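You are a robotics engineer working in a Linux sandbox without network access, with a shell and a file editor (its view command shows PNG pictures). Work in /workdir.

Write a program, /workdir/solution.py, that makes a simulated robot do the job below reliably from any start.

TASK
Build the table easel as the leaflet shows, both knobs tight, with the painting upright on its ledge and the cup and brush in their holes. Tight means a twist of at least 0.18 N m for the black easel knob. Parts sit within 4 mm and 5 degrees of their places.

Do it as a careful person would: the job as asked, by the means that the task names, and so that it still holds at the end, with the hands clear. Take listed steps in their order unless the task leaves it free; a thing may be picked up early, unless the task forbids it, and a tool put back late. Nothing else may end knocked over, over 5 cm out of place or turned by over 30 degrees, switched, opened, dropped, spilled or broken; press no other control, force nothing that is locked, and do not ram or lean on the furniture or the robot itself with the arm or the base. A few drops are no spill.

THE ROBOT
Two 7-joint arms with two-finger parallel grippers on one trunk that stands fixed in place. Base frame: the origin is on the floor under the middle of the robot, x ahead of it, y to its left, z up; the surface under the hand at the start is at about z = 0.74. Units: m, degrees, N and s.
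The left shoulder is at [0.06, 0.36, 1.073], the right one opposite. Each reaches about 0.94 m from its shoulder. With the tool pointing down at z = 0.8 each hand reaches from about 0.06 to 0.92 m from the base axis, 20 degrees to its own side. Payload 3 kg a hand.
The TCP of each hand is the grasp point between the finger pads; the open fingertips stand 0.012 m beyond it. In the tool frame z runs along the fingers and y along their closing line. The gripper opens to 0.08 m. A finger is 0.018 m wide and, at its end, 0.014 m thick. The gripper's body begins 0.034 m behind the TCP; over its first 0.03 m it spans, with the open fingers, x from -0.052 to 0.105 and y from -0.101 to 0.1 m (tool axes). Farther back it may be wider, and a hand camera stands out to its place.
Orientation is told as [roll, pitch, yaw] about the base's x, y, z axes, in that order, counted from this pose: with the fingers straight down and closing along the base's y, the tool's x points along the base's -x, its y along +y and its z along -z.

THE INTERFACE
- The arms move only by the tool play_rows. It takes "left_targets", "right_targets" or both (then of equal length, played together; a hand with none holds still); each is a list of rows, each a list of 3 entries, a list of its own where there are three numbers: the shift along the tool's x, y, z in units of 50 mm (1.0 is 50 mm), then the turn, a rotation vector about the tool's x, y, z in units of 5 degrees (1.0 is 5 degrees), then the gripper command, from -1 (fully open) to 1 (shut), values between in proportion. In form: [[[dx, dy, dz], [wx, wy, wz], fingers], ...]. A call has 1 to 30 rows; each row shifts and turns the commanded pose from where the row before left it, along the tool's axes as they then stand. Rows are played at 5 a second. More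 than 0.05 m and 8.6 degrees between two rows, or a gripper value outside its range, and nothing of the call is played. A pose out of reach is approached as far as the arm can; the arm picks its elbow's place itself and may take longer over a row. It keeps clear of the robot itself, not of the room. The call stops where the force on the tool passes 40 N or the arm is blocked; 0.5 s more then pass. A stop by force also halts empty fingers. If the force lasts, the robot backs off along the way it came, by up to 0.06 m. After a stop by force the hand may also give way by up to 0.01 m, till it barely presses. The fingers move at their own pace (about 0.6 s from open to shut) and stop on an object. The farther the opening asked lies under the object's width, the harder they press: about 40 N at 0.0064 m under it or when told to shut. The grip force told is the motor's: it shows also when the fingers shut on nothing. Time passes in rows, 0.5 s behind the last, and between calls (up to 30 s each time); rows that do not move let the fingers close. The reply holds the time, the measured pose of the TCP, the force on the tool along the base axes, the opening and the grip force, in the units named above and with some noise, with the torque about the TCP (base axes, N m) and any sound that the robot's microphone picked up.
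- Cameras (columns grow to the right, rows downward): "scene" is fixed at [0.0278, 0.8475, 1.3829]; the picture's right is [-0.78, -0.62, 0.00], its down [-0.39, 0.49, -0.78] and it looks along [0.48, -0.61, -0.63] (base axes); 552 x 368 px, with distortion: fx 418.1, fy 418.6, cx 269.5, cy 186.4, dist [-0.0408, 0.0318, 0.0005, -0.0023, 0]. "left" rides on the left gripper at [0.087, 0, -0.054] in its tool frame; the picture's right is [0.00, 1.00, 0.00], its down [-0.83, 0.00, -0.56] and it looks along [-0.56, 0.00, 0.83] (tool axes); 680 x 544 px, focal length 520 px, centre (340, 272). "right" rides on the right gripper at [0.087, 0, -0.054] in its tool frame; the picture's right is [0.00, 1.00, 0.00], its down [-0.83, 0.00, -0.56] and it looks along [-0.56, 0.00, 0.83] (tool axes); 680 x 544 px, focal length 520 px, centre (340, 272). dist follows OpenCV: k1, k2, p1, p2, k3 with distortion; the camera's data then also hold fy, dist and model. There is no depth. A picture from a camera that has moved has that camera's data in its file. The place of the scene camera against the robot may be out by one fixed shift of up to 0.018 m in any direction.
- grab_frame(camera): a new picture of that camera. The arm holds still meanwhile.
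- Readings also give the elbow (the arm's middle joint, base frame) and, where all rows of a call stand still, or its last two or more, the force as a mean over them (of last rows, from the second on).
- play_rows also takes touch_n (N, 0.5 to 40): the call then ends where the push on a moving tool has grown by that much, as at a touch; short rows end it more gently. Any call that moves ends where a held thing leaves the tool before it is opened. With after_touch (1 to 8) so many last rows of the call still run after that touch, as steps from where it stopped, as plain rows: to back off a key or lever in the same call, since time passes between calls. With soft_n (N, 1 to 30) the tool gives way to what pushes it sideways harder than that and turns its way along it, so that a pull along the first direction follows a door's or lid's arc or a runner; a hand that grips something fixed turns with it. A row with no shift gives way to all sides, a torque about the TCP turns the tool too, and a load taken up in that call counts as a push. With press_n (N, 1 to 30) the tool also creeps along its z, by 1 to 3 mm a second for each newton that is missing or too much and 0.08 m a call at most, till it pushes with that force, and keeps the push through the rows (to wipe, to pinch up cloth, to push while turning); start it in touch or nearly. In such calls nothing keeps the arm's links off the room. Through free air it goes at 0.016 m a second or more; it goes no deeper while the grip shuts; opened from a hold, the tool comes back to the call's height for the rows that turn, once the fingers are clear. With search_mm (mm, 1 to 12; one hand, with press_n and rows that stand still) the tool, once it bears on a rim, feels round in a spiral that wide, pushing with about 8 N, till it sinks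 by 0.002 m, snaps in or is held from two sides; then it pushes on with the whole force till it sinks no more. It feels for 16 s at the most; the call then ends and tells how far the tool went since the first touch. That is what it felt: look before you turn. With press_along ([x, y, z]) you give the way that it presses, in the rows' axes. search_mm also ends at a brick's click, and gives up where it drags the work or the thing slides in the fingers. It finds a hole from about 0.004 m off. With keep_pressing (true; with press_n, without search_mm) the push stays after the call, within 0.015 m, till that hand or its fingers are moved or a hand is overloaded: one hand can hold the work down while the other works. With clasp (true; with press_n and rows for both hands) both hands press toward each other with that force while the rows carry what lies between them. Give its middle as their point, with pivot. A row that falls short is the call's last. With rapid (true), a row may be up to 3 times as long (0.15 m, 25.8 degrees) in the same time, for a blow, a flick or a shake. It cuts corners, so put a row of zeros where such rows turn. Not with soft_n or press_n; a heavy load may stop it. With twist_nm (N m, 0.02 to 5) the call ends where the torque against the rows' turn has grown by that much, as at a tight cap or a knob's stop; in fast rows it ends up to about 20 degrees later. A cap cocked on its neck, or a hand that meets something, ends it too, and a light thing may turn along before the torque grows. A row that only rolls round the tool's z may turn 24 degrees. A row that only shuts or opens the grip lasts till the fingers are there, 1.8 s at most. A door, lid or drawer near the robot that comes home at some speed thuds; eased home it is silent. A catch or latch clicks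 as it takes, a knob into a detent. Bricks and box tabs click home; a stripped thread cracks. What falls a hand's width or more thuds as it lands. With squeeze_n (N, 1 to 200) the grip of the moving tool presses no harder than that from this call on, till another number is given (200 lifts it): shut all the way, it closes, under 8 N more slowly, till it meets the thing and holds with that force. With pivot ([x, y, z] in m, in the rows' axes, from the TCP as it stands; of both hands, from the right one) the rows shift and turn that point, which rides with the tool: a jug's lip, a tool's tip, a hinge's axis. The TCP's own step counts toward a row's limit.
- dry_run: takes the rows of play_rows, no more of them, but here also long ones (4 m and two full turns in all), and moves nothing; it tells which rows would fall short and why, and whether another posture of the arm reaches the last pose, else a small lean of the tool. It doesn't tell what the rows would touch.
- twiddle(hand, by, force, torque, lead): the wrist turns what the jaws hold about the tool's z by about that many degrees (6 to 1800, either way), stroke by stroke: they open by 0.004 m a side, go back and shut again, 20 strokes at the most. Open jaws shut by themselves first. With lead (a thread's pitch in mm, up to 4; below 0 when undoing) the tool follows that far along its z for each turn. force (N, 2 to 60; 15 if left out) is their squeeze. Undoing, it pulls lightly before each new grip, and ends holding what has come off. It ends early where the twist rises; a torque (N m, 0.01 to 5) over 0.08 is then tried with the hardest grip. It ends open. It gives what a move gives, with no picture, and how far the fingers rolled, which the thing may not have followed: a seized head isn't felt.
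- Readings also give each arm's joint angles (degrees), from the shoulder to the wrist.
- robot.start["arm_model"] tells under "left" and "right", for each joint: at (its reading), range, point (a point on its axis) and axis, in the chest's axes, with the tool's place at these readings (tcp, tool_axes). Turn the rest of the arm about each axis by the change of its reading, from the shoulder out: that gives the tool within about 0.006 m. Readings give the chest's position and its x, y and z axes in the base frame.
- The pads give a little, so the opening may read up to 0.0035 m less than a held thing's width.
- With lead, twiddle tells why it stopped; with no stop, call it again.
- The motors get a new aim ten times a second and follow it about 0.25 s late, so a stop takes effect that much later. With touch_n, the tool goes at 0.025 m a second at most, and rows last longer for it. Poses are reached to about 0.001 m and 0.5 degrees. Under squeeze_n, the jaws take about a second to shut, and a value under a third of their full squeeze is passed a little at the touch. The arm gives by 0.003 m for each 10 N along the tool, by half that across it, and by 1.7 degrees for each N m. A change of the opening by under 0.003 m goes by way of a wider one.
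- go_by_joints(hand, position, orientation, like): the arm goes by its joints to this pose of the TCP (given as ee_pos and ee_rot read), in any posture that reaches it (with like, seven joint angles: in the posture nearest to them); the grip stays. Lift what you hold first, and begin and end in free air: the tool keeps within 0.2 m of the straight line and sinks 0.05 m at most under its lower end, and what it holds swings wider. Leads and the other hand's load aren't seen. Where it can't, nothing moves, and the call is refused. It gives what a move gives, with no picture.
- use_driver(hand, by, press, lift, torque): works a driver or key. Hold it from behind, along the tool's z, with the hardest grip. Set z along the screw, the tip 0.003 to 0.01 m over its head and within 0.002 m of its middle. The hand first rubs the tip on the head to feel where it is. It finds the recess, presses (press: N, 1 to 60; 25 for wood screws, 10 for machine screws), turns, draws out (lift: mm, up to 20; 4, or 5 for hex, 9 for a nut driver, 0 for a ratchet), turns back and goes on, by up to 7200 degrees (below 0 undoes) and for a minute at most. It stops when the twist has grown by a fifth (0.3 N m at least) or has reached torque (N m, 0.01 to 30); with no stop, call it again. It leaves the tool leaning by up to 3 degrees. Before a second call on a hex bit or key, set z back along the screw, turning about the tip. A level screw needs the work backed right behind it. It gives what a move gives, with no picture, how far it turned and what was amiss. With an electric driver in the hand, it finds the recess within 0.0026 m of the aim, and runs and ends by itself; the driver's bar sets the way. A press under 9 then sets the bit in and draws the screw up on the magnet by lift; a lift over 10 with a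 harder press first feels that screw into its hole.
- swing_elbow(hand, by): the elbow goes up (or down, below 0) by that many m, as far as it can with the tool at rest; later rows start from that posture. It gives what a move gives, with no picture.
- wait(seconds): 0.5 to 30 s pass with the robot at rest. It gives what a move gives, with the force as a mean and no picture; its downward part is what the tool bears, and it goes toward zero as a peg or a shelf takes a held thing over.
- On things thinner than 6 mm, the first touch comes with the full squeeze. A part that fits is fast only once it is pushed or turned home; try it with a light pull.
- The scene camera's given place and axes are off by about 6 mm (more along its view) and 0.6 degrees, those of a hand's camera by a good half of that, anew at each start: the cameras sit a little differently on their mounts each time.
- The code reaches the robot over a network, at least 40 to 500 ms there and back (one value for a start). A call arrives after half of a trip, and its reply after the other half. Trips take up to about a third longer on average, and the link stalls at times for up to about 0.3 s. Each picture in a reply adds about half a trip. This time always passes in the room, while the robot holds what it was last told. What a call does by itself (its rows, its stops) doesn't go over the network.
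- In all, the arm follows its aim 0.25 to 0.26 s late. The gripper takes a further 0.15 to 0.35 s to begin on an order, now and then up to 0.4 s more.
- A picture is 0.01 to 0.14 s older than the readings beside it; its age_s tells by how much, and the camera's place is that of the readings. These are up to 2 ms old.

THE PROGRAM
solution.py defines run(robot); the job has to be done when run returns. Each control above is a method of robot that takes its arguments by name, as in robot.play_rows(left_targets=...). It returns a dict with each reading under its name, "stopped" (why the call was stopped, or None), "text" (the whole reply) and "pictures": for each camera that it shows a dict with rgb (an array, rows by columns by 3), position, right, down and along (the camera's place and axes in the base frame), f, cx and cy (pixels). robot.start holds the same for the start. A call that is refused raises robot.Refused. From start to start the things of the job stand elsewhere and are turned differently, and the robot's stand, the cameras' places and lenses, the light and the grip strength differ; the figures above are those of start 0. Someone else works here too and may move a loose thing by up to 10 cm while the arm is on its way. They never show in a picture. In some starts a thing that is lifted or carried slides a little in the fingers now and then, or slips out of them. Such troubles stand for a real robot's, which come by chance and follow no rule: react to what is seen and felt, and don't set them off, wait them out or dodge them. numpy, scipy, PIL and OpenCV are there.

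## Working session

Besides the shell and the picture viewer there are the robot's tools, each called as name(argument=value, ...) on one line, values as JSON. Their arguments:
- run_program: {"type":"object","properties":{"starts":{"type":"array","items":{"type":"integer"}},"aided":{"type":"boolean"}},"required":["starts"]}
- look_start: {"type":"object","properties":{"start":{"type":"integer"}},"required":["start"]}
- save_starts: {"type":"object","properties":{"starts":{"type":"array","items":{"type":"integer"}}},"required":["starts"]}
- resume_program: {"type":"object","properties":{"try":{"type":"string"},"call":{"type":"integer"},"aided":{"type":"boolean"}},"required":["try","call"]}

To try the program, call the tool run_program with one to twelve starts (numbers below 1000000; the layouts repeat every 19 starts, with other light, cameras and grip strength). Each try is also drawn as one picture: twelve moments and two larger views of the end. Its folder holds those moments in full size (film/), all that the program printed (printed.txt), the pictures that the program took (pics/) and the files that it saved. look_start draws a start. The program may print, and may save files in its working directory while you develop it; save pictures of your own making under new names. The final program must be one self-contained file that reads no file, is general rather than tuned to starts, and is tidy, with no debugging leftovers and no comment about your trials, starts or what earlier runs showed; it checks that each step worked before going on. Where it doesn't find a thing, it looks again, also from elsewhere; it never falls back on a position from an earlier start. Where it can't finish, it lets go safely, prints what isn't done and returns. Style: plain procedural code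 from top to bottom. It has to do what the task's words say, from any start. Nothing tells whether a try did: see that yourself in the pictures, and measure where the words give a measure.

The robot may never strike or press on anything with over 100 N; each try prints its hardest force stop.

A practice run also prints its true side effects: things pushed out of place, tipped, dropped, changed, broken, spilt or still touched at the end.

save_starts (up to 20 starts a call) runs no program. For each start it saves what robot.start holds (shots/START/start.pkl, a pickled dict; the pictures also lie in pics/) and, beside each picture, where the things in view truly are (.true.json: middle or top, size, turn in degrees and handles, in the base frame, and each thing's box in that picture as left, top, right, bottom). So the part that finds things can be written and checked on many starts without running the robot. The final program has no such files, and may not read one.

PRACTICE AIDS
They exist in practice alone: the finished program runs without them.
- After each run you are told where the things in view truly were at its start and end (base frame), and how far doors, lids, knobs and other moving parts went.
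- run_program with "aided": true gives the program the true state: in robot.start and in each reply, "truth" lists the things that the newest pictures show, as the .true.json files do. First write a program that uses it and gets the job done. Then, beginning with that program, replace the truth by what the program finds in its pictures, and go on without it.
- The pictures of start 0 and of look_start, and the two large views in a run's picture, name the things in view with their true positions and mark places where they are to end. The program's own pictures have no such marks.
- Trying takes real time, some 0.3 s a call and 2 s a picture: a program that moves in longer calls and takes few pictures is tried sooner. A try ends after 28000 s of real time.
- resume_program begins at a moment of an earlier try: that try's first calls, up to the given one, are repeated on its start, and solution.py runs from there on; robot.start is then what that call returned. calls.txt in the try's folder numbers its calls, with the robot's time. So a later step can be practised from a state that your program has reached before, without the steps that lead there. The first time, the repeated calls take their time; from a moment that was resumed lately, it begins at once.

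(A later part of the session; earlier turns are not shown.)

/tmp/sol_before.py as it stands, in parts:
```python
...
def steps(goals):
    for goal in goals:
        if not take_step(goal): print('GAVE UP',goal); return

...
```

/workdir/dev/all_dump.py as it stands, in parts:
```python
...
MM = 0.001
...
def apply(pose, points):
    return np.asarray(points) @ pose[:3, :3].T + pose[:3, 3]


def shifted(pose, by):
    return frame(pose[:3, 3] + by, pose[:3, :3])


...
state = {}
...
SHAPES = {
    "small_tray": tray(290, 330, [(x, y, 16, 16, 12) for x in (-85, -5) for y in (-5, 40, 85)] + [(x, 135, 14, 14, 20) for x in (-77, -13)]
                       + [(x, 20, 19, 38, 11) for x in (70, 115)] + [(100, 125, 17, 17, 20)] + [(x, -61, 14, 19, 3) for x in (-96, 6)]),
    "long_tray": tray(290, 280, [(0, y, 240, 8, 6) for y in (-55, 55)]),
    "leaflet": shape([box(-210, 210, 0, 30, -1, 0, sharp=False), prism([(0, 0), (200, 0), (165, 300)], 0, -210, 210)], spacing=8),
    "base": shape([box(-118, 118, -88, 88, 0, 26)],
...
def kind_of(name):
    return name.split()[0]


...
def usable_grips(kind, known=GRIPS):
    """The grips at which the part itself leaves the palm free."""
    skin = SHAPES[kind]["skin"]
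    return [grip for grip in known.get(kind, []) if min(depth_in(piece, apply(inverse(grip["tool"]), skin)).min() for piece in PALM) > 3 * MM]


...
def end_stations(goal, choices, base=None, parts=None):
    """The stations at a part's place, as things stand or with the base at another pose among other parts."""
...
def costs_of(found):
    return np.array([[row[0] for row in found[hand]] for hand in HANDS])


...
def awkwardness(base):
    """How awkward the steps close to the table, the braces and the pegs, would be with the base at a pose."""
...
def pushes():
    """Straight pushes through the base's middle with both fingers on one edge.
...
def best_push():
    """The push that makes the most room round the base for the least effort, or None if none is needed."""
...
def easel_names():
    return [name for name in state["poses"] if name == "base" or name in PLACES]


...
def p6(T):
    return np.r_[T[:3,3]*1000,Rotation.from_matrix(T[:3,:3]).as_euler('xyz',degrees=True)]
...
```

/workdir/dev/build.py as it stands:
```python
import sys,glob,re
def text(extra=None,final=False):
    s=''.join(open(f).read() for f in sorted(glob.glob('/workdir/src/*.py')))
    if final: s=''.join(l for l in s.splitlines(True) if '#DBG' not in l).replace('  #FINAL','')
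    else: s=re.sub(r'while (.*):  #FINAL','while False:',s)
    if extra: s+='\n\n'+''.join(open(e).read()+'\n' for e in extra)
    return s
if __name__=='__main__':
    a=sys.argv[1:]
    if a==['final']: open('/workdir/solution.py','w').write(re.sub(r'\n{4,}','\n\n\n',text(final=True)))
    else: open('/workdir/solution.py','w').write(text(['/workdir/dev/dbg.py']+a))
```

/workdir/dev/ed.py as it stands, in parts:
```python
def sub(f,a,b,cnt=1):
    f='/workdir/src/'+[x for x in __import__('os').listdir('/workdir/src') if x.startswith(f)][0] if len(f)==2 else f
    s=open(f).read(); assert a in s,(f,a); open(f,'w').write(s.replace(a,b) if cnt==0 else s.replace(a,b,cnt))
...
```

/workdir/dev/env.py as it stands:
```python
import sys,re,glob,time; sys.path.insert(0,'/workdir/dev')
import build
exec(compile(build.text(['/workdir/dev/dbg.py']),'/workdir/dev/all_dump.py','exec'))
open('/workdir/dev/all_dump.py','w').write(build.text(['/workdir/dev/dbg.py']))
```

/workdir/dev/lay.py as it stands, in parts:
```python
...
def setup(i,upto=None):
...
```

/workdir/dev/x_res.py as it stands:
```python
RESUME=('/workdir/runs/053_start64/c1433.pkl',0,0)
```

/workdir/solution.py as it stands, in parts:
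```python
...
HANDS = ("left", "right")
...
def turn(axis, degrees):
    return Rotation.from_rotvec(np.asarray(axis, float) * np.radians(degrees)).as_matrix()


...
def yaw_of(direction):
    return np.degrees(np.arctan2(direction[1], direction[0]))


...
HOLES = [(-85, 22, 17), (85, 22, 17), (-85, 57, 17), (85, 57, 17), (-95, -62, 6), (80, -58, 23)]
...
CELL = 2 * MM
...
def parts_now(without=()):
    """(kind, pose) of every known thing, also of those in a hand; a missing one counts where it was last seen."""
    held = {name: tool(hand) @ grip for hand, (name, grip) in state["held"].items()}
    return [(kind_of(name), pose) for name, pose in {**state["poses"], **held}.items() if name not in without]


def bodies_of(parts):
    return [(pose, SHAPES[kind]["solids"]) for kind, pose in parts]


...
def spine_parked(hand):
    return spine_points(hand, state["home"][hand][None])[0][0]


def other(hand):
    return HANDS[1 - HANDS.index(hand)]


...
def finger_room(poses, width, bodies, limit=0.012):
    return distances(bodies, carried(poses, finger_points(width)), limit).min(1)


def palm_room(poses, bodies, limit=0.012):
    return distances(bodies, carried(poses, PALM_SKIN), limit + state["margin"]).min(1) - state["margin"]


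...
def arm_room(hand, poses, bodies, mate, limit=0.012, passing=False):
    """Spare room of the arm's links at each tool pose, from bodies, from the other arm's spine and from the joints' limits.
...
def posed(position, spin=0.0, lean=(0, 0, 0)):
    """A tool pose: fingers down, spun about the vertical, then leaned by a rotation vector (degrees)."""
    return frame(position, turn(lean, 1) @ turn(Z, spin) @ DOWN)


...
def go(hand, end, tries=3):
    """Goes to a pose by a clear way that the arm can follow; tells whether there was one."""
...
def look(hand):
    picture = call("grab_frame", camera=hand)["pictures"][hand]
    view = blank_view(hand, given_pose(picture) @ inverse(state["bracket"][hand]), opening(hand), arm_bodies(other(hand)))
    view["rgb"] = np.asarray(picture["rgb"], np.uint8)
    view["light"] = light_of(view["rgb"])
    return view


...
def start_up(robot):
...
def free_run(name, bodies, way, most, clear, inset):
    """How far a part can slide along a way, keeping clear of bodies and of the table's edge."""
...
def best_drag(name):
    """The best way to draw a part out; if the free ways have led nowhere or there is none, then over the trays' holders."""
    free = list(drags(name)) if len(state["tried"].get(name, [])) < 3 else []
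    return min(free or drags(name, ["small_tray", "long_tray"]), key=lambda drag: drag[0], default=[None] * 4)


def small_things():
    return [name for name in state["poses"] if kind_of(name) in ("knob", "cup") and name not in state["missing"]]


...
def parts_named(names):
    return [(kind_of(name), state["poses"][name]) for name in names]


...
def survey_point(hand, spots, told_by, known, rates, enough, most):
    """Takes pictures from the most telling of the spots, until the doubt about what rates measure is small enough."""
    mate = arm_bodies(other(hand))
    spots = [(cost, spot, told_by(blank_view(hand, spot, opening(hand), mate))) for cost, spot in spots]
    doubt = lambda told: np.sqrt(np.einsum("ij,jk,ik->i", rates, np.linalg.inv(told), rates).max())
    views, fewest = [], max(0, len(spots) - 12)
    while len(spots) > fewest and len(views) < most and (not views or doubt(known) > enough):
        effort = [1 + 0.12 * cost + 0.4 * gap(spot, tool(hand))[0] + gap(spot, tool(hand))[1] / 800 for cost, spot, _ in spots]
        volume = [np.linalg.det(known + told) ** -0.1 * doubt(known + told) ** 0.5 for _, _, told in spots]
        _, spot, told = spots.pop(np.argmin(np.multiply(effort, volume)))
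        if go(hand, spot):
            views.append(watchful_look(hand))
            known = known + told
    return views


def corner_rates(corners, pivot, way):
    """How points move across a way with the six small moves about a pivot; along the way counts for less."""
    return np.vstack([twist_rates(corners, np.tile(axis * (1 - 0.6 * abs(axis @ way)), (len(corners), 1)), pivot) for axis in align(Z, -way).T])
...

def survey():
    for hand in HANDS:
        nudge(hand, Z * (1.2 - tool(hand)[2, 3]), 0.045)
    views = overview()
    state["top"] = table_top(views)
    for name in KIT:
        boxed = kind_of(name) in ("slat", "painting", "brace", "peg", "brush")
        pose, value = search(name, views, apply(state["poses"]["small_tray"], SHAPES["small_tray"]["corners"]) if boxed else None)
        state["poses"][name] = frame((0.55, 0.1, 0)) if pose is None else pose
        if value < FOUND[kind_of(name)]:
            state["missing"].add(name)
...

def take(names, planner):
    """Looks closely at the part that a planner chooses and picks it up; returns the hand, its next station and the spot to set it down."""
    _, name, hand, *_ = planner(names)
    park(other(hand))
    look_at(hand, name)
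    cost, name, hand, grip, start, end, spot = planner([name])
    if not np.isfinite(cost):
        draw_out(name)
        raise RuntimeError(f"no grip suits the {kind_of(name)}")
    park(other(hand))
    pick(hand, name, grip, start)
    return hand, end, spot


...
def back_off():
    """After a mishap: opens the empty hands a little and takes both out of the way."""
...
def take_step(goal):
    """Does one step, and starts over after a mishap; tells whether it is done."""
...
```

```bash
cd /workdir && cat dev/dbg.py | head -60; cat dev/x_a.py dev/x_q.py | head -60; cat dev/ed.py
```

```text
import pickle
import warnings; warnings.simplefilter("ignore")
np.set_printoptions(precision=2,suppress=True,linewidth=200)
def load(f):
    r=pickle.load(open(f,'rb')); h=[k for k in r['pictures'] if k!='scene'][0]
    return view_from(r['pictures'][h],h,r.get('opening',0.08))
def use_start(i):
    import types
    d=pickle.load(open('/workdir/shots/%d/start.pkl'%(i%19),'rb'))
    start_up(types.SimpleNamespace(start=d,Refused=RuntimeError))
    return d
def draw(view,parts,others=(),z=2,crop=False,pad=25,size=None,fingers=False):
    im=view['rgb'][...,::-1].astype(np.uint8)
    px=project(view,visible_edges(view,parts,others)[0])[0] if parts else np.zeros((0,2))
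    x0=y0=0
    if crop and len(px):
        c=(px.min(0)+px.max(0))/2; s=int((px.max(0)-px.min(0)).max()+2*pad); s=min(s,680)
        x0,y0=int(c[0]-s/2),int(c[1]-s/2)
        im=cv2.warpAffine(im,np.float32([[1,0,-x0],[0,1,-y0]]),(s,s)); z=(size or 480)/s
    im=cv2.resize(im,None,fx=z,fy=z,interpolation=cv2.INTER_CUBIC)
    for p in px: cv2.circle(im,tuple(int(round(v*16)) for v in ((p-(x0,y0)+0.5)*z-0.5)),14,(255,255,0),-1,cv2.LINE_AA,4)
    if fingers:
        for pose,pieces,g in view['screens'][:2]+view['screens'][4:]:
            for pc in pieces:
                for a,b in pc['edges']:
                    q=(project(view,apply(pose,[a,b]))[0]-(x0,y0)+0.5)*z
                    cv2.line(im,tuple(q[0].astype(int).tolist()),tuple(q[1].astype(int).tolist()),(255,0,255),1)
    if crop: im=cv2.resize(im,(size or 480,size or 480))
    return np.ascontiguousarray(im[::-1,::-1])
def sheet(ims,cols,out):
    ims=list(ims)
    while len(ims)%cols: ims.append(ims[0]*0)
    cv2.imwrite(out,np.vstack([np.hstack(ims[i:i+cols]) for i in range(0,len(ims),cols)]))
def p6(T):
    return np.r_[T[:3,3]*1000,Rotation.from_matrix(T[:3,:3]).as_euler('xyz',degrees=True)]
import ctypes,builtins
THREADS=[cv2.getNumThreads()]; cv2.setNumThreads(1)
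    for _f in ('scipy_openblas_set_num_threads64_','scipy_openblas_set_num_threads','openblas_set_num_threads'):
        try: THREADS.append(getattr(ctypes.CDLL(_l),_f.replace('set','get'))()); getattr(ctypes.CDLL(_l),_f)(1)
        except Exception: pass
def quiet():
    def pr(*a,**k):
        if 'file' in k: return builtins.print(*a,**k)
        with open('dev.txt','a') as f: builtins.print(*a,**k,file=f)
        if a and str(a[0]).startswith(('Not done','The easel','Stopped','GAVE')): builtins.print(*a,**k)
    globals()['print']=pr
import time; DBG={'n':0,'v':0,'t0':time.time()}
def note_call(name,arguments,reply):
    DBG['n']+=1
    r=state['read']
    with open('log.txt','a') as f:
        a={k:(len(v) if k.endswith('targets') else v) for k,v in arguments.items()}
        f.write('%d %s %s -> %s\n'%(DBG['n'],name,a,reply.get('stopped')))
        for h in HANDS:
            if h+'_targets' in arguments or arguments.get('hand')==h:
                f.write('    %s %s F%s T%s w%.1f g%.0f q%s\n'%(h,np.array(r[h+'_ee_pos'])*1000,r[h+'_ee_rot'],r[h+'_wrist_force'],r[h+'_wrist_torque'],r[h+'_grip_width']*1000,r[h+'_gripper_force'],r[h+'_joint angles']) if 0 else '    %s %s %s F%s T%s w%.1f g%.0f q%s\n'%(h,np.array(r[h+'_ee_pos'])*1000,r[h+'_ee_rot'],r[h+'_wrist_force'],r[h+'_wrist_torque'],r[h+'_grip_width']*1000,r[h+'_gripper_force'],r[h+'_joint angles']))
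    with open('texts.txt','a') as f: f.write('## %d\n%s\n'%(DBG['n'],reply.get('text')))
def keep_view(view):
    DBG['v']+=1; view['id']=DBG['v']
def steps(goals):
    for goal in goals:
        if not take_step(goal): print('GAVE UP',goal); return
quiet()
def sub(f,a,b,cnt=1):
    f='/workdir/src/'+[x for x in __import__('os').listdir('/workdir/src') if x.startswith(f)][0] if len(f)==2 else f
    s=open(f).read(); assert a in s,(f,a); open(f,'w').write(s.replace(a,b) if cnt==0 else s.replace(a,b,cnt))
def redef(f,name,new):
    """replace top-level def `name` by new text"""
    import re
    f='/workdir/src/'+[x for x in __import__('os').listdir('/workdir/src') if x.startswith(f)][0]
    s=open(f).read(); a=s.index('\ndef %s('%name)+1
    m=re.search(r'\n\n\n|\n*\Z',s[a:]); b=a+m.start()
    open(f,'w').write(s[:a]+new.strip('\n')+s[b:] if new.strip() else s[:a]+s[b:].lstrip('\n'))
```

```bash
cd /workdir; sed -n '/^def awkwardness(/,/^def best_push/p;/^def built_before(/,/^def /p;/^def routes(/,/^def /p;/^def find(/,/^def /p' solution.py; cat dev/t_lay.py | head -40; cat dev/lay.py | head -40; grep -n "def keep\|state.pkl\|st_" dev/dbg.py dev/x_res.py | head; tail -30 runs/057_start129/calls.txt | tr '\n' ';'
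```

```text
def routes(hand, end):
    """Clear ways to a pose, each a list of poses: up, across and down, with a step aside at either end if need be.
    A load is carried as low as may be."""
    start = state["aim"][hand]
    lowest, pinch = max(start[2, 3], end[2, 3]), min(0, room_along(hand, [start])[0] - MM)
    asides = [0.09 * turn(Z, angle)[0] + 0.01 * Z for angle in (90, -90, 0, 180, 45, -45, 135, -135)]
    rises, narrow = [0, 0.03, 0.07, 0.12, 0.18, 0.25, 0.33, *-np.arange(0.06, abs(start - end)[2, 3], 0.06)], []
    for first, last in [(0, 0)] + [pair for aside in asides for pair in ((aside, 0), (0, aside))]:
        feet, best = [shifted(start, first), shifted(end, last)], (0, None)
        for rise in sorted(rises) if hand in state["held"] else rises:
            corners = [start, feet[0], *[shifted(foot, Z * max(0, lowest + rise - foot[2, 3])) for foot in feet], feet[1], end]
            legs = [(a, b) for a, b in zip(corners, corners[1:]) if max(gap(a, b)) > 1e-5] or [(start, end)]
            poses = np.array([pose for a, b in legs for pose in line(hand, a, b, 0.02, 8)])
            from_ends = np.min([np.linalg.norm(poses[:, :3, 3] - pose[:3, 3], axis=1) for pose in (start, end)], axis=0)
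            room = room_along(hand, poses) - pinch * (from_ends < 0.05)
            room = (room + np.where(room > 0, 0.01 * np.clip(1 - from_ends / 0.15, 0, 1), 0)).min()
            if room > best[0]:
                best = room, [pose for a, b in legs for pose in line(hand, a, b)]
            if room > 0.01:
                yield best[1]
                break
        else:
            if best[0] > 0:
                narrow.append(best)
    yield from (way for _, way in sorted(narrow, key=lambda option: -option[0]))


def in_reach(hand, poses):
def built_before(kind, base):
    """The easel on a base, as it stands when the first part of a kind is due."""
    due = itertools.takewhile(lambda goal: kind_of(goal) != kind, PLACES)
    return [("base", base)] + [(kind_of(goal), base @ PLACES[goal]["pose"]) for goal in due]


def crowded(name):
def awkwardness(base):
    """How awkward the steps close to the table, the braces and the pegs, would be with the base at a pose."""
    rest, costs = parts_now(easel_names() + small_things()), []
    for goal in list(PLACES)[2:6]:
        choices = usable_grips(kind_of(goal))
        costs.append((costs_of(end_stations(goal, choices, base, rest + built_before("brace", base))) + [grip["cost"] for grip in choices]).min())
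        if kind_of(goal) == "peg":
            framework = [part for part in built_before("painting", base) if part[0] != "peg"]
            costs[-1] += costs_of(peg_stations(base @ PLACES[goal]["pose"], [part for part in rest if part[0] not in ("slat", "ledge", "rail")] + framework)).min()
    return np.clip(np.array(costs) - 2.5, 0, 10).sum()


def pushes():
    """Straight pushes through the base's middle with both fingers on one edge.

    Gives the hand, its pose at the edge, the shift, and the small things that have to make way.
    """
    base, bodies = state["poses"]["base"], bodies_of(parts_now(easel_names() + small_things()))
    riders = bodies_of(parts_named(set(easel_names()) - {"base"}))
    skin = apply(base, SHAPES["base"]["skin"])
    for (side, half), skew in itertools.product(zip((0, 90, 180, 270), (0.118, 0.088) * 2), (0, 10, -10, 19, -19)):
        way = base[:3, :3] @ turn(Z, side + skew) @ X
        length = free_run("base", bodies, way, 0.085, 7 * MM, 4.5 * CELL)
        edge = base[:3, 3] - way * (half + 0.009) / np.cos(np.radians(skew)) + 0.026 * Z
        for reach in sorted({min(length, 0.03), min(length, 0.045), min(length, 0.065), length}) if length > 0.014 else ():
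            options = []
            for hand, spin in itertools.product(HANDS, (0, 180)):
                start = posed(edge, yaw_of(base[:3, 0]) + side + spin)
                poses = np.array([shifted(start, way * along + Z * rise) for along in (-0.008, reach / 2, reach) for rise in (0, 0.06)])
                room = np.min([finger_room(poses, 0.08, bodies) + 4 * MM, palm_room(poses, bodies + riders),
                               arm_room(hand, poses, bodies + riders, spine_parked(other(hand)))])
                options.append((room, hand, start))
            room, hand, start = max(options, key=lambda option: option[0])
            swept = np.vstack([points + share * reach * way for points in (skin, apply(shifted(start, -0.008 * way), finger_points(0.08))) for share in (0, 0.5, 1)])
            if room > 6 * MM:
                yield hand, start, reach * way, [name for name in small_things() if distances(bodies_of(parts_named([name])), swept, 0.01, False).min() < 5 * MM]


def best_push():
def find(name):
    """Looks for a thing that has fallen or been moved: round its last place, then all over the table."""
    kind, last, found = kind_of(name), state["poses"][name], [(None, 0.0)]
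    for wide in (False, True):
        views = overview() if wide else views_round(apply(last, SHAPES[kind]["middle"]))
        found += [(search if name in FIXTURES else search_fallen)(name, views)] if views else []
        pose, value = max(found, key=lambda result: result[1])
        if value > FOUND[kind] + (0.1 if wide else 0.4) * (name not in FIXTURES):
            for part in easel_names() if name == "base" else [name]:
                state["poses"][part] = pose @ inverse(last) @ state["poses"][part]
            state["missing"].remove(name)
            state["tried"].setdefault(name, []).append(apply(pose, SHAPES[kind]["middle"]))
            return
    if name in FIXTURES and name != "leaflet":
        raise RuntimeError(f"the {kind} is not to be found")


def lead_points(goal):
from env import *
ims=[]
for i in map(int,sys.argv[1:]):
    P,_,top=pickle.load(open(f'found{i}.pkl','rb'))
    im=np.full((400,600,3),255,np.uint8); s=lambda p:np.int32(np.c_[(0.75-p[:,1])*460,(1.02-p[:,0])*460])
    r,c=np.nonzero(top); cv2.polylines(im,[cv2.convexHull(s(MAP_CORNER+CELL*np.c_[r,c]))],True,(0,160,0))
    for n,p in P.items():
        for pc in SHAPES[kind_of(n)]['solids']: cv2.polylines(im,[cv2.convexHull(s(apply(p,pc['corners'])))],True,(0,0,255) if kind_of(n) in('knob','cup','painting','brush') else (160,160,160) if 'tray' in n else (0,0,0))
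    for x,y,r in HOLES: cv2.circle(im,tuple(s(apply(P['base'],np.array([[x,y,0]])*MM))[0].tolist()),3,(255,0,0) if y>0 else (0,160,255),-1)
    cv2.putText(im,str(i),(5,25),0,0.9,(0,0,0),2); ims.append(im)
sheet(ims,3,'a.png')
from env import *
def setup(i,upto=None):
    use_start(i); state['poses'],_,state['top']=pickle.load(open(f'found{i}.pkl','rb'))
    P=state['poses']
    for n,p in P.items():
        k=kind_of(n); low=apply(p,SHAPES[k]['corners'])[:,2].min()
        lv=[0.74] if k in('base','small_tray','long_tray','leaflet') else [0.746] if k in('slat','brace','peg','brush','painting') else [0.752] if k=='upright' else [0.74,0.746,0.752]
        if k in('knob','cup'): p[:3,:3]=np.eye(3); low=p[2,3]
        p[2,3]+=min(lv,key=lambda z:abs(z-(low-0.002)))-low
    for g in PLACES if upto else []:
        if g==upto: break
        k=kind_of(g)
        if k!=kind_of(upto): del P[[n for n in P if kind_of(n)==k and n not in PLACES][0]]
        P[g]=P['base']@PLACES[g]['pose']
    return P
def why(name):
    kind=kind_of(name); bodies=bodies_of(parts_now([name])); pose=state['poses'][name]
    for g in usable_grips(kind):
        T=spins_of(kind,pose)@g['tool']; T=T[np.isfinite(tilt_cost(T))]
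        if not len(T): continue
        f=finger_room(T,g['width']+0.012,bodies); p=palm_room(T,bodies); a={h:arm_room(h,T,bodies,spine_parked(other(h))) for h in HANDS}
        k=np.minimum(np.minimum(f*4,p),np.maximum(*a.values())).argmax()
        print(p6(g['tool']).round(),'f %.1f p %.1f'%(f[k]*1e3,p[k]*1e3),*['%s %.1f (%.0f)'%(h,a[h][k]*1e3,postures(h,T[k][None])[1][0]) for h in HANDS],'max',f.max().round(4),p.max().round(4),max(x.max() for x in a.values()).round(4))
dev/dbg.py:57:                f.write('    %s %s F%s T%s w%.1f g%.0f q%s\n'%(h,np.array(r[h+'_ee_pos'])*1000,r[h+'_ee_rot'],r[h+'_wrist_force'],r[h+'_wrist_torque'],r[h+'_grip_width']*1000,r[h+'_gripper_force'],r[h+'_joint angles']) if 0 else '    %s %s %s F%s T%s w%.1f g%.0f q%s\n'%(h,np.array(r[h+'_ee_pos'])*1000,r[h+'_ee_rot'],r[h+'_wrist_force'],r[h+'_wrist_torque'],r[h+'_grip_width']*1000,r[h+'_gripper_force'],r[h+'_joint angles']))
dev/dbg.py:59:def keep_view(view):
dev/dbg.py:89:    print('   ',tag,p6(rel@tool(hand)@state['held'][hand][1]) if hand in state['held'] else '','F',rel[:3,:3]@r[hand+'_wrist_force'],'T',rel[:3,:3]@r[hand+'_wrist_torque'],'w%.1f'%(opening(hand)/MM),'STOP' if r.get('stopped') else '',*[l for l in r['text'].split('\n') if 'sound' in l or 'hear' in l or 'search' in l])
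539 1214.8 s grab_frame;540 1215.2 s dry_run;541 1218.5 s play_rows;542 1218.7 s grab_frame;543 1219.2 s dry_run;544 1224.8 s play_rows;545 1225.2 s grab_frame;546 1234.2 s dry_run;547 1238.4 s play_rows;548 1238.7 s grab_frame;549 1240.2 s swing_elbow;550 1240.6 s dry_run;551 1243.0 s play_rows;552 1243.3 s grab_frame;553 1246.2 s dry_run;554 1253.0 s play_rows;555 1255.0 s play_rows;556 1256.5 s go_by_joints;557 1257.8 s play_rows;558 1258.1 s dry_run;559 1262.3 s play_rows;560 1263.3 s play_rows;561 1265.5 s play_rows;562 1268.4 s play_rows;563 1275.2 s play_rows;564 1277.2 s play_rows;565 1278.6 s play_rows;566 1280.4 s play_rows;567 1280.8 s dry_run;568 1285.0 s play_rows;
```

```bash
cd /workdir && cat dev/env.py | head -20; cd dev && cat > t_129.py <<'E'
from lay import *
import time
P=setup(15,'brace left')
old=P['base'].copy(); print(p6(old))
mid=apply(old,SHAPES['base']['middle']); print(mid)
d=np.array([0.671,0.149,0])-np.r_[mid[:2],0]
for n in easel_names(): P[n]=shifted(P[n],d)
print({n:p6(p).round().tolist() for n,p in P.items() if kind_of(n) in('leaflet','small_tray','long_tray','base')})
ch=usable_grips('brace')
t=time.time()
for m in (4,1):
  state['margin']=m*MM
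  for g in ('brace left','brace right'):
    print(m,g,(costs_of(end_stations(g,ch))).min(1))
print('awk',awkwardness(P['base']),time.time()-t)
ps=list(pushes()); print(len(ps),time.time()-t)
for p in ps: print(p[0],(p[2]*1000).round(),p[3])
b=best_push(); print(b and (b[0],b[2],b[3]),time.time()-t)
E
timeout 100 python3 t_129.py
```

```text
import sys,re,glob,time; sys.path.insert(0,'/workdir/dev')
import build
exec(compile(build.text(['/workdir/dev/dbg.py']),'/workdir/dev/all_dump.py','exec'))
open('/workdir/dev/all_dump.py','w').write(build.text(['/workdir/dev/dbg.py']))
[ 641.63  140.58  740.01    0.      0.   -104.11]
[0.64 0.14 0.75]
{'base': [671.0, 149.0, 740.0, 0.0, 0.0, -104.0], 'small_tray': [585.0, -159.0, 740.0, 0.0, 0.0, -90.0], 'long_tray': [574.0, 441.0, 740.0, -0.0, -0.0, -90.0], 'leaflet': [793.0, 141.0, 742.0, -0.0, -0.0, -96.0]}
4 brace left [inf inf]
4 brace right [inf inf]
1 brace left [inf inf]
1 brace right [inf inf]
awk 20.0 3.726447343826294
0 4.956389904022217
None 8.031305313110352
```

```bash
cd /workdir/dev && cat > t_129b.py <<'E'
from lay import *
P=setup(15,'brace left')
mid=apply(P['base'],SHAPES['base']['middle'])
d=np.array([0.671,0.149,0])-np.r_[mid[:2],0]
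for n in easel_names(): P[n]=shifted(P[n],d)
base, bodies = state["poses"]["base"], bodies_of(parts_now(easel_names() + small_things()))
for withup in (1,0):
  riders = bodies_of(parts_named(set(easel_names()) - {"base"})) if withup else []
  for (side, half), skew in itertools.product(zip((0, 90, 180, 270), (0.118, 0.088) * 2), (0,)):
    way = base[:3, :3] @ turn(Z, side + skew) @ X
    length = free_run("base", bodies, way, 0.085, 7 * MM, 4.5 * CELL)
    edge = base[:3, 3] - way * (half + 0.009) / np.cos(np.radians(skew)) + 0.026 * Z
    print(side,way,length)
    if way[0]>-0.5: continue
    for hand, spin,tilt in itertools.product(HANDS, (0, 180),(0,10,20,30)):
        start = posed(edge, yaw_of(base[:3, 0]) + side + spin)
        start[:3,:3]=turn(np.cross(Z,way),tilt)@start[:3,:3]
        poses = np.array([shifted(start, way * along + Z * rise) for along in (-0.008, .02, .04) for rise in (0, 0.06)])
        print('  ',withup,hand,spin,tilt,(finger_room(poses, 0.08, bodies).min()*1e3+4).round(1), (palm_room(poses, bodies + riders).min()*1e3).round(1),(arm_room(hand, poses, bodies + riders, spine_parked(other(hand))).min()*1e3).round(1))
print(HOLES)
for s in (0.015,0.03,0.045,0.06): print(s,awkwardness(shifted(base,-s*X)))
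print(best_drag('base')[:2])
E
timeout 60 python3 t_129b.py; cd ..; sed -n '/^def press_points(/,/^def small_things/p' solution.py
```

```text
0 [-0.24 -0.97 -0.  ] 0.02
90 [ 0.97 -0.24  0.  ] 0.005
180 [0.24 0.97 0.  ] 0.0
270 [-0.97  0.24 -0.  ] 0.015
   1 left 0 0 11.5 -40.0 -38.1
   1 left 0 10 10.6 -22.7 -19.8
   1 left 0 20 10.2 -10.3 2.9
   1 left 0 30 10.3 -10.3 -4.9
   1 left 180 0 11.5 -10.3 -38.1
   1 left 180 10 10.6 -10.0 -19.8
   1 left 180 20 10.2 -10.3 2.9
   1 left 180 30 10.3 -10.0 -4.9
   1 right 0 0 11.5 -40.0 -47.0
   1 right 0 10 10.6 -22.7 -47.0
   1 right 0 20 10.2 -10.3 -47.0
   1 right 0 30 10.3 -10.3 -47.0
   1 right 180 0 11.5 -10.3 -47.0
   1 right 180 10 10.6 -10.0 -47.0
   1 right 180 20 10.2 -10.3 -47.0
   1 right 180 30 10.3 -10.0 -47.0
0 [-0.24 -0.97 -0.  ] 0.02
90 [ 0.97 -0.24  0.  ] 0.005
180 [0.24 0.97 0.  ] 0.0
270 [-0.97  0.24 -0.  ] 0.015
   0 left 0 0 11.5 -40.0 12.0
   0 left 0 10 10.6 -22.7 10.8
   0 left 0 20 10.2 -4.5 2.9
   0 left 0 30 10.3 12.0 -4.9
   0 left 180 0 11.5 -1.2 12.0
   0 left 180 10 10.6 10.3 10.8
   0 left 180 20 10.2 12.0 2.9
   0 left 180 30 10.3 12.0 -4.9
   0 right 0 0 11.5 -40.0 -47.0
   0 right 0 10 10.6 -22.7 -47.0
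   0 right 0 20 10.2 -4.5 -47.0
   0 right 0 30 10.3 12.0 -47.0
   0 right 180 0 11.5 -1.2 -47.0
   0 right 180 10 10.6 10.3 -47.0
   0 right 180 20 10.2 12.0 -47.0
   0 right 180 30 10.3 12.0 -47.0
[(-85, 22, 17), (85, 22, 17), (-85, 57, 17), (85, 57, 17), (-95, -62, 6), (80, -58, 23)]
0.015 20.0
0.03 20.0
0.045 20.0
0.06 20.0
[None, None]
def press_points(name):
    """Tool poses with the shut fingertips on top of a part, and how far off its middle they are."""
    kind, pose = kind_of(name), state["poses"][name]
    skin, pivot = apply(pose, SHAPES[kind]["skin"]), pivot_of(kind, pose)
    span = max(np.ptp(skin @ pivot[:3, 0]) / 2 - 4 * MM, 0)
    spots = [apply(pivot, share * span * X) for share in both_ways(0, 0.35, 0.7, 1)]
    tops = [(*spot[:2], skin[np.linalg.norm((skin - spot)[:, :2], axis=1) < 0.012, 2].max(initial=spot[2])) for spot in spots]
    tools = np.array([frame(top, turn(Z, spin)) @ grip["tool"] for top in tops for spin in range(0, 360, 30) for grip in PRESSES])
    return tools, np.linalg.norm(tools[:, :2, 3] - pivot[:2, 3], axis=1)


def drags(name, over=()):
    """Ways to draw a part into the open under shut fingertips, also over some low things: the cost, the hand, its pose on the part,
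    and the shift. Left out are what must not topple and the open cup, in which the fingers would stick."""
    kind, pose, bodies = kind_of(name), state["poses"][name], bodies_of(parts_now([name]))
    pivot, choices, (tools, off_middle) = pivot_of(kind, pose), usable_grips(kind), press_points(name)
    if pose[2, 2] > {"painting": -1, "slat": 0.97, "cup": 0.7}.get(kind, 2):
        return
    hand_cost = lambda poses: room_cost(np.minimum(4 * finger_room(poses, 0, bodies, 0.003), palm_room(poses, bodies)))
    arm_cost = lambda hand, poses: room_cost(arm_room(hand, poses, bodies, spine_parked(other(hand))))
    own = tilt_cost(tools) + 40 * off_middle + hand_cost(tools) + hand_cost(frame(0.03 * Z) @ tools)
    own = np.array([own + np.maximum(arm_cost(hand, tools), arm_cost(hand, frame(0.09 * Z) @ tools)) for hand in HANDS])
    best = np.argsort(own.min(0))[:30]
    tools, own = tools[best], own[:, best]
    for way in [turn(Z, heading) @ pivot[:3, 0] for heading in range(0, 360, 30)] if np.isfinite(own).any() else []:
        run = free_run(name, bodies_of(parts_now([name, *over])), way, 0.06 if over else 0.18, 2 * MM, 0.05)
        for shift in [reach * way for reach in {min(run, 0.05), min(run, 0.1), min(run, 0.14), run} if reach > 0.018]:
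            middle = pivot[:3, 3] + shift
            later = costs_of(stations(kind, shifted(pose, shift), choices, bodies, Z, [0.024, 0.014], skew=0)).min()
            merit = min(later, 12) - 40 * distances(bodies, (middle + 0.06 * Z)[None], 0.1, False)[0] + 10 * np.linalg.norm(shift)
            merit += 6 * sum(np.linalg.norm(middle - spot) < 0.035 for spot in state["tried"].get(name, []))
            along = np.max([hand_cost(frame(share * shift) @ tools) for share in np.linspace(0, 1, 8)], axis=0)
            total = own + along + [arm_cost(hand, frame(shift) @ tools) for hand in HANDS]
            side, k = np.unravel_index(total.argmin(), total.shape)
            if np.isfinite(total.min()):
                yield merit + total.min(), HANDS[side], tools[k], shift


def best_drag(name):
    """The best way to draw a part out; if the free ways have led nowhere or there is none, then over the trays' holders."""
    free = list(drags(name)) if len(state["tried"].get(name, [])) < 3 else []
    return min(free or drags(name, ["small_tray", "long_tray"]), key=lambda drag: drag[0], default=[None] * 4)


def small_things():
```

```bash
cd /workdir && python3 - <<'E'
import sys; sys.path.insert(0,'dev')
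from ed import *
sub('90','''            if go(hand, spot):
                seen.append(spot)
                views.append(look(hand))
''','''            try:
                if go(hand, spot):
                    seen.append(spot)
                    views.append(look(hand))
            except RuntimeError as trouble:
                print("Survey:", trouble)
                back_off()
''')
sub('90','''def take(names, planner):''','''def get_bearings():
    """Surveys the table, and starts over after a mishap."""
    for _ in range(2):
        try:
            return survey()
        except state["mishaps"] as trouble:
            print("Survey:", trouble)
            back_off()
            state.update(poses={}, missing=set())
    survey()


def take(names, planner):''')
sub('90','''    try:
        survey()
        steps[1:3]''','''    try:
        get_bearings()
        steps[1:3]''')
E
python3 dev/build.py final && cp solution.py solution_new.py && diff solution_057.py solution_new.py
cat >> solution.py <<'E'


def run(robot):
    start_up(robot)
    get_bearings()
    print("surveyed", {n: (apply(p, SHAPES[kind_of(n)]["middle"]) * 1000).round().tolist() for n, p in state["poses"].items()}, state["missing"])
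    print("base step", take_step("base"))
    raise SystemError("partial check only")
E
python3 -m py_compile solution.py; ls runs/057_start130/pics/*.png | wc -l
```

```text
2544,2546c2544,2550
<             if go(hand, spot):
<                 seen.append(spot)
<                 views.append(look(hand))
---
>             try:
>                 if go(hand, spot):
>                     seen.append(spot)
>                     views.append(look(hand))
>             except RuntimeError as trouble:
>                 print("Survey:", trouble)
>                 back_off()
2550a2555,2566
> 
> 
> def get_bearings():
>     """Surveys the table, and starts over after a mishap."""
>     for _ in range(2):
>         try:
>             return survey()
>         except state["mishaps"] as trouble:
>             print("Survey:", trouble)
>             back_off()
>             state.update(poses={}, missing=set())
>     survey()
193
Traceback (most recent call last):
  File "<stdin>", line 27, in <module>
  File "/workdir/dev/ed.py", line 3, in sub
    s=open(f).read(); assert a in s,(f,a); open(f,'w').write(s.replace(a,b) if cnt==0 else s.replace(a,b,cnt))
                             ^^^^^^
AssertionError: ('/workdir/src/90_run.py', '    try:\n        survey()\n        steps[1:3]')
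```

resume_program(try="057_start122", call=0, aided=false)

```text
refused: call: 1 to 53 in that try
```

```bash
cd /workdir && cp solution.py solution_partial.py && cp solution_new.py solution.py
```

```text
(no output)
```

```bash
cd /workdir && sed -i 's/^        survey()$/        get_bearings()/' src/90_run.py && python3 dev/build.py final && cp solution.py solution_new.py && diff solution_057.py solution_new.py | tail -8
cat >> solution.py <<'E'


def run(robot):
    start_up(robot)
    get_bearings()
    print("surveyed", {n: (apply(p, SHAPES[kind_of(n)]["middle"]) * 1000).round().tolist() for n, p in state["poses"].items()}, state["missing"])
    raise SystemError("partial check only")
E
python3 -m py_compile solution.py
```

```text
>             state.update(poses={}, missing=set())
>     survey()
> 
> 
2685c2701
<         survey()
---
>         get_bearings()
```

run_program(starts=[122], aided=false)

```text
start 122: the program crashed; ended at 151 s after 71 calls; force stops 0; side effects: none; picture: runs/058_start122/film.png
truly, at the start (base frame, m): easel base middle [0.489, 0.207, 0.753], turned 5.0 degrees; easel upright middle [0.527, 0.648, 0.762], turned 5.0 degrees; easel brace middle [0.555, -0.13, 0.77], turned -90.0 degrees; red ledge peg middle [0.474, 0.026, 0.753], turned 0.0 degrees; easel upright middle [0.524, 0.596, 0.762], turned 5.0 degrees; easel brace middle [0.555, -0.175, 0.77], turned -90.0 degrees; red ledge peg middle [0.474, -0.056, 0.753], turned -180.0 degrees; easel ledge middle [0.448, 0.512, 0.769], turned 168.0 degrees; easel slat middle [0.53, -0.015, 0.765], turned -90.0 degrees; easel slat middle [0.575, -0.015, 0.765], turned -90.0 degrees; easel slat middle [0.62, -0.015, 0.765], turned -90.0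 degrees; easel top rail middle [0.512, 0.428, 0.758], turned -3.0 degrees; flower painting middle [0.67, -0.015, 0.821], turned -90.0 degrees; teal dipper middle [0.537, -0.262, 0.757], turned 37.0 degrees; purple brush middle [0.66, -0.16, 0.823], turned -90.0 degrees; black easel knob middle [0.418, -0.216, 0.75], turned -127.0 degrees
truly, at the end (base frame, m): easel base middle [0.489, 0.207, 0.753], turned 5.0 degrees; easel upright middle [0.527, 0.648, 0.762], turned 5.0 degrees; easel brace middle [0.555, -0.13, 0.77], turned -90.0 degrees; red ledge peg middle [0.474, 0.026, 0.753], turned 0.0 degrees; easel upright middle [0.524, 0.596, 0.762], turned 5.0 degrees; easel brace middle [0.555, -0.175, 0.77], turned -90.0 degrees; red ledge peg middle [0.474, -0.056, 0.753], turned -180.0 degrees; easel ledge middle [0.448, 0.512, 0.769], turned 168.0 degrees; easel slat middle [0.53, -0.015, 0.765], turned -90.0 degrees; easel slat middle [0.575, -0.015, 0.765], turned -90.0 degrees; easel slat middle [0.62, -0.015, 0.765], turned -90.0 degrees; easel top rail middle [0.512, 0.428, 0.758], turned -3.0 degrees; flower painting middle [0.67, -0.015, 0.821], turned -90.0 degrees; teal dipper middle [0.537, -0.262, 0.757], turned 37.0 degrees; black easel knob middle [0.418, -0.216, 0.75], turned -127.0 degrees; black easel knob middle [0.676, 0.186, 0.747], turned -23.0 degrees
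Survey: the right arm fell short
surveyed {'base': [489.0, 207.0, 753.0], 'small_tray': [535.0, -61.0, 753.0], 'long_tray': [517.0, 536.0, 746.0], 'leaflet': [865.0, 245.0, 893.0], 'ledge': [448.0, 512.0, 769.0], 'rail': [512.0, 428.0, 758.0], 'upright 1': [527.0, 648.0, 762.0], 'upright 2': [524.0, 596.0, 761.0], 'slat 1': [530.0, -16.0, 766.0], 'slat 2': [575.0, -16.0, 765.0], 'slat 3': [620.0, -16.0, 766.0], 'painting': [670.0, -16.0, 822.0], 'brace 1': [554.0, -176.0, 770.0], 'brace 2': [554.0, -131.0, 770.0], 'peg 1': [474.0, 25.0, 753.0], 'peg 2': [473.0, -57.0, 752.0], 'brush': [659.0, -161.0, 823.0], 'cup': [537.0, -263.0, 757.0], 'knob 1': [676.0, 185.0, 747.0], 'knob 2': [417.0, -217.0, 749.0]} set()
Traceback (most recent call last):
  File "solution.py", line 2715, in run
    raise SystemError("partial check only")
SystemError: partial check only
```

```bash
cd /workdir && cp solution_new.py solution.py
```

```text
(no output)
```

```bash
cd /workdir && cmp solution.py solution_new.py && python3 -m py_compile solution.py && tail -16 solution.py && grep -cE "partial check|DBG|truth" solution.py; python3 - <<'E'
import numpy as np
D={120:((495,131,-87),(492,130),(440,49),(429,223),(505,132),(517,131)),123:((561,157,-94),(558,157),(497,82),(506,255),(570,156),(583,154)),
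124:((389,31,-85),(387,29),(338,-53),(320,121),(399,33),(412,32)),125:((491,95,-90),(488,94),(433,14),(429,190),(500,95),None),
126:((511,197,-97),(508,199),(442,125),(462,299),(520,196),(533,194)),127:((600,212,172),(602,214),(529,281),(703,260),(600,202),(597,189)),
128:((630,163,2),(631,160),(712,109),None,(629,173),(630,186)),130:((535,181,3),(535,177),(618,127),(442,115),(534,190),(535,204)),
131:((530,147,-18),(529,144),(589,66),(422,117),(533,156),(538,168))}
print('painting, cup(80,-58), brush(-95,-62), ledge, rail')
for s,(b,*ps) in D.items():
    a=np.radians(b[2]);R=np.array([[np.cos(a),np.sin(a)],[-np.sin(a),np.cos(a)]])
    print(s,[None if p is None else (R@(np.array(p)-b[:2])).round(1).tolist() for p in ps])
E
```

```text
def run(robot):
    start_up(robot)
    steps = ["base"]
    for goal in PLACES:
        steps += [goal] + PEGS * (kind_of(goal) in ("rail", "knob", "cup"))
    steps.append("painting placed")
    try:
        get_bearings()
        steps[1:3] = sorted(steps[1:3], key=lambda goal: -(state["poses"]["base"] @ PLACES[goal]["pose"])[:2, 3] @ (1, 0.5))
        while steps and take_step(steps[0]):
            steps.pop(0)
    except state["mishaps"] as trouble:
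        print("Stopped:", trouble)
    stand_clear()
    print("Not done: " + ", ".join(dict.fromkeys(steps)) if steps else "The easel is built.")
0
painting, cup(80,-58), brush(-95,-62), ledge, rail
120 [[0.8, -3.0], [79.0, -59.2], [-95.3, -61.1], [-0.5, 10.0], [1.2, 22.0]]
123 [[0.2, -3.0], [79.3, -58.6], [-93.9, -61.7], [0.4, 9.0], [1.5, 22.2]]
124 [[1.8, -2.2], [79.2, -58.1], [-95.7, -60.9], [-1.1, 10.1], [1.0, 23.0]]
125 [[1.0, -3.0], [81.0, -58.0], [-95.0, -62.0], [0.0, 9.0], None]
126 [[-1.6, -3.2], [79.9, -59.7], [-95.3, -61.1], [-0.1, 9.1], [0.3, 22.2]]
127 [[-1.7, -2.3], [79.9, -58.4], [-95.3, -61.9], [-1.4, 9.9], [-0.2, 23.2]]
128 [[0.9, -3.0], [80.1, -56.8], None, [-0.7, 10.0], [0.8, 23.0]]
130 [[-0.2, -4.0], [80.1, -58.3], [-96.3, -61.0], [-0.5, 9.0], [1.2, 23.0]]
131 [[-0.0, -3.2], [81.1, -58.8], [-93.4, -61.9], [0.1, 9.5], [1.1, 22.4]]
```

View /workdir/runs/057_start121/film.png

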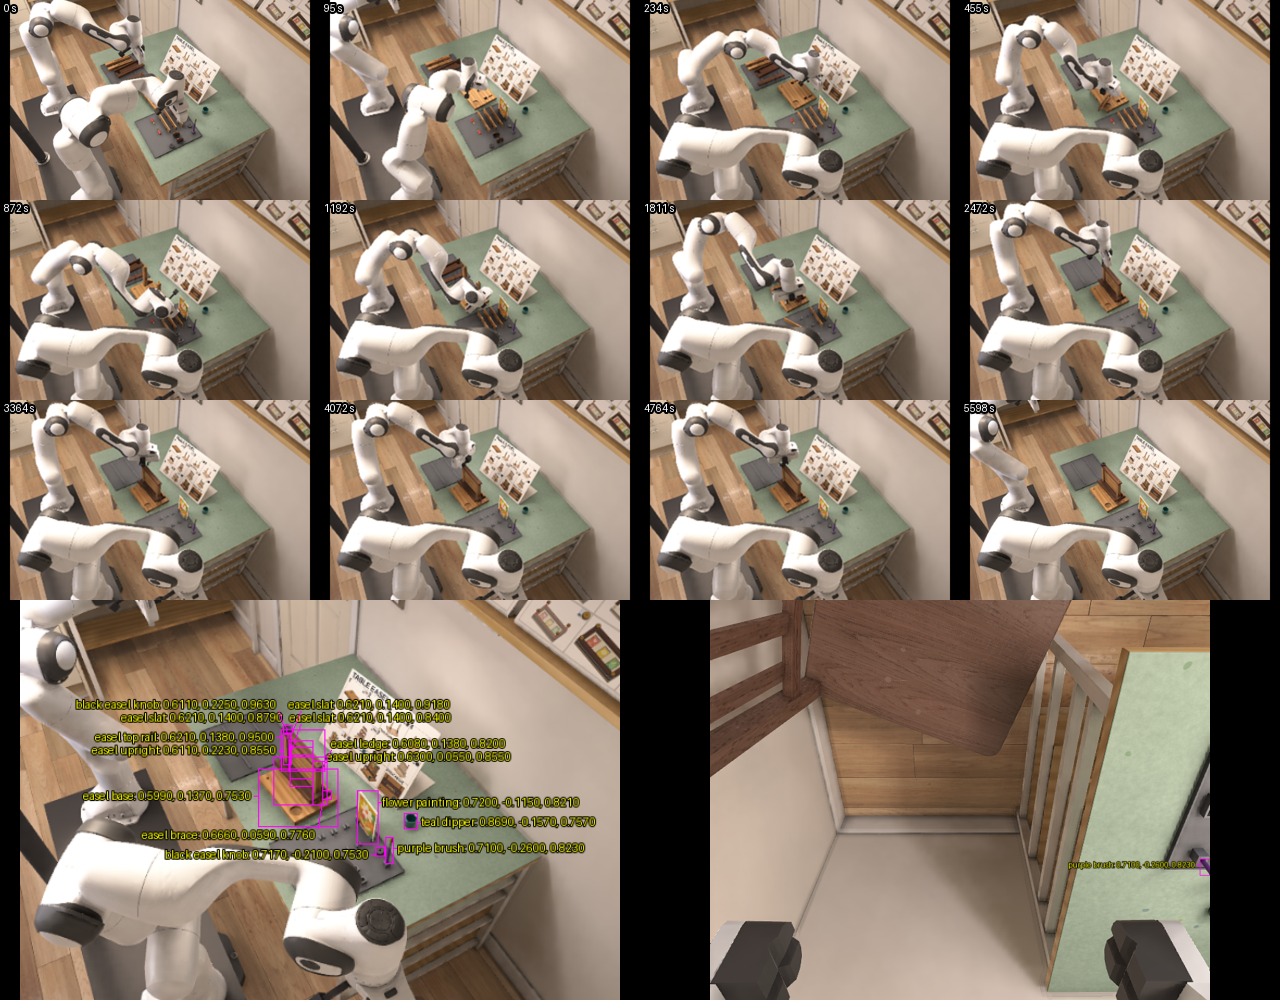

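View /workdir/runs/057_start128/film.png

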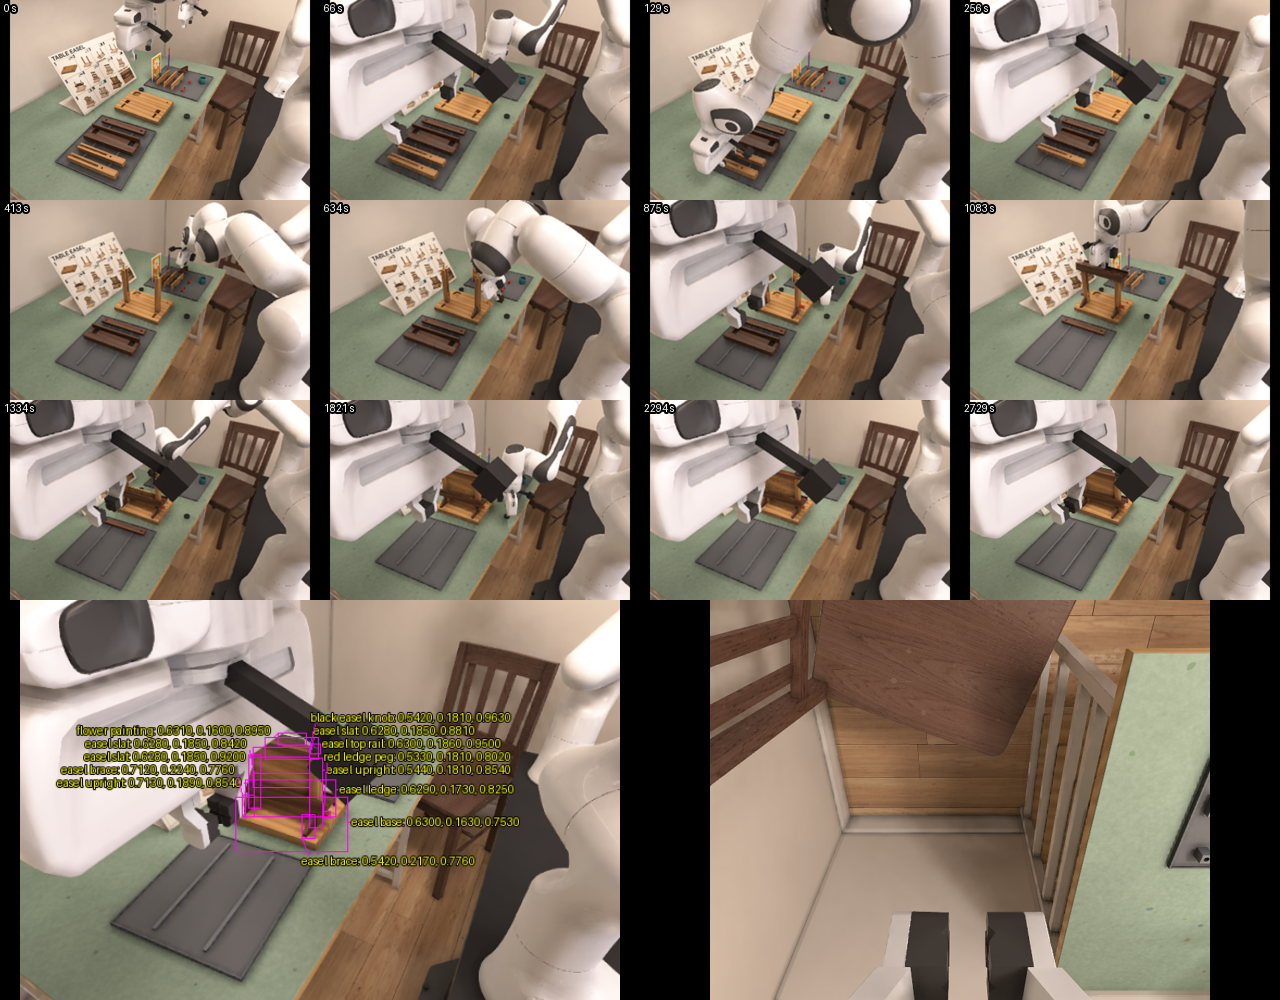

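```bash
cd /workdir && python3 - <<'E'
import glob,cv2,numpy as np,os
fs=sorted([f for f in glob.glob('runs/057_start128/pics/*.png') if 'scene' not in f],key=lambda f:int(os.path.basename(f).split('_')[0]))[-6:]
print(fs)
ims=[cv2.resize(cv2.imread(f)[::-1,::-1].copy(),(510,408)) for f in fs]
cv2.imwrite('dev/last128.png',np.vstack([np.hstack(ims[:3]),np.hstack(ims[3:])]))
E
```

```text
['runs/057_start128/pics/1552_left.png', 'runs/057_start128/pics/1553_right.png', 'runs/057_start128/pics/1582_right.png', 'runs/057_start128/pics/1585_right.png', 'runs/057_start128/pics/1614_right.png', 'runs/057_start128/pics/1617_right.png']
```

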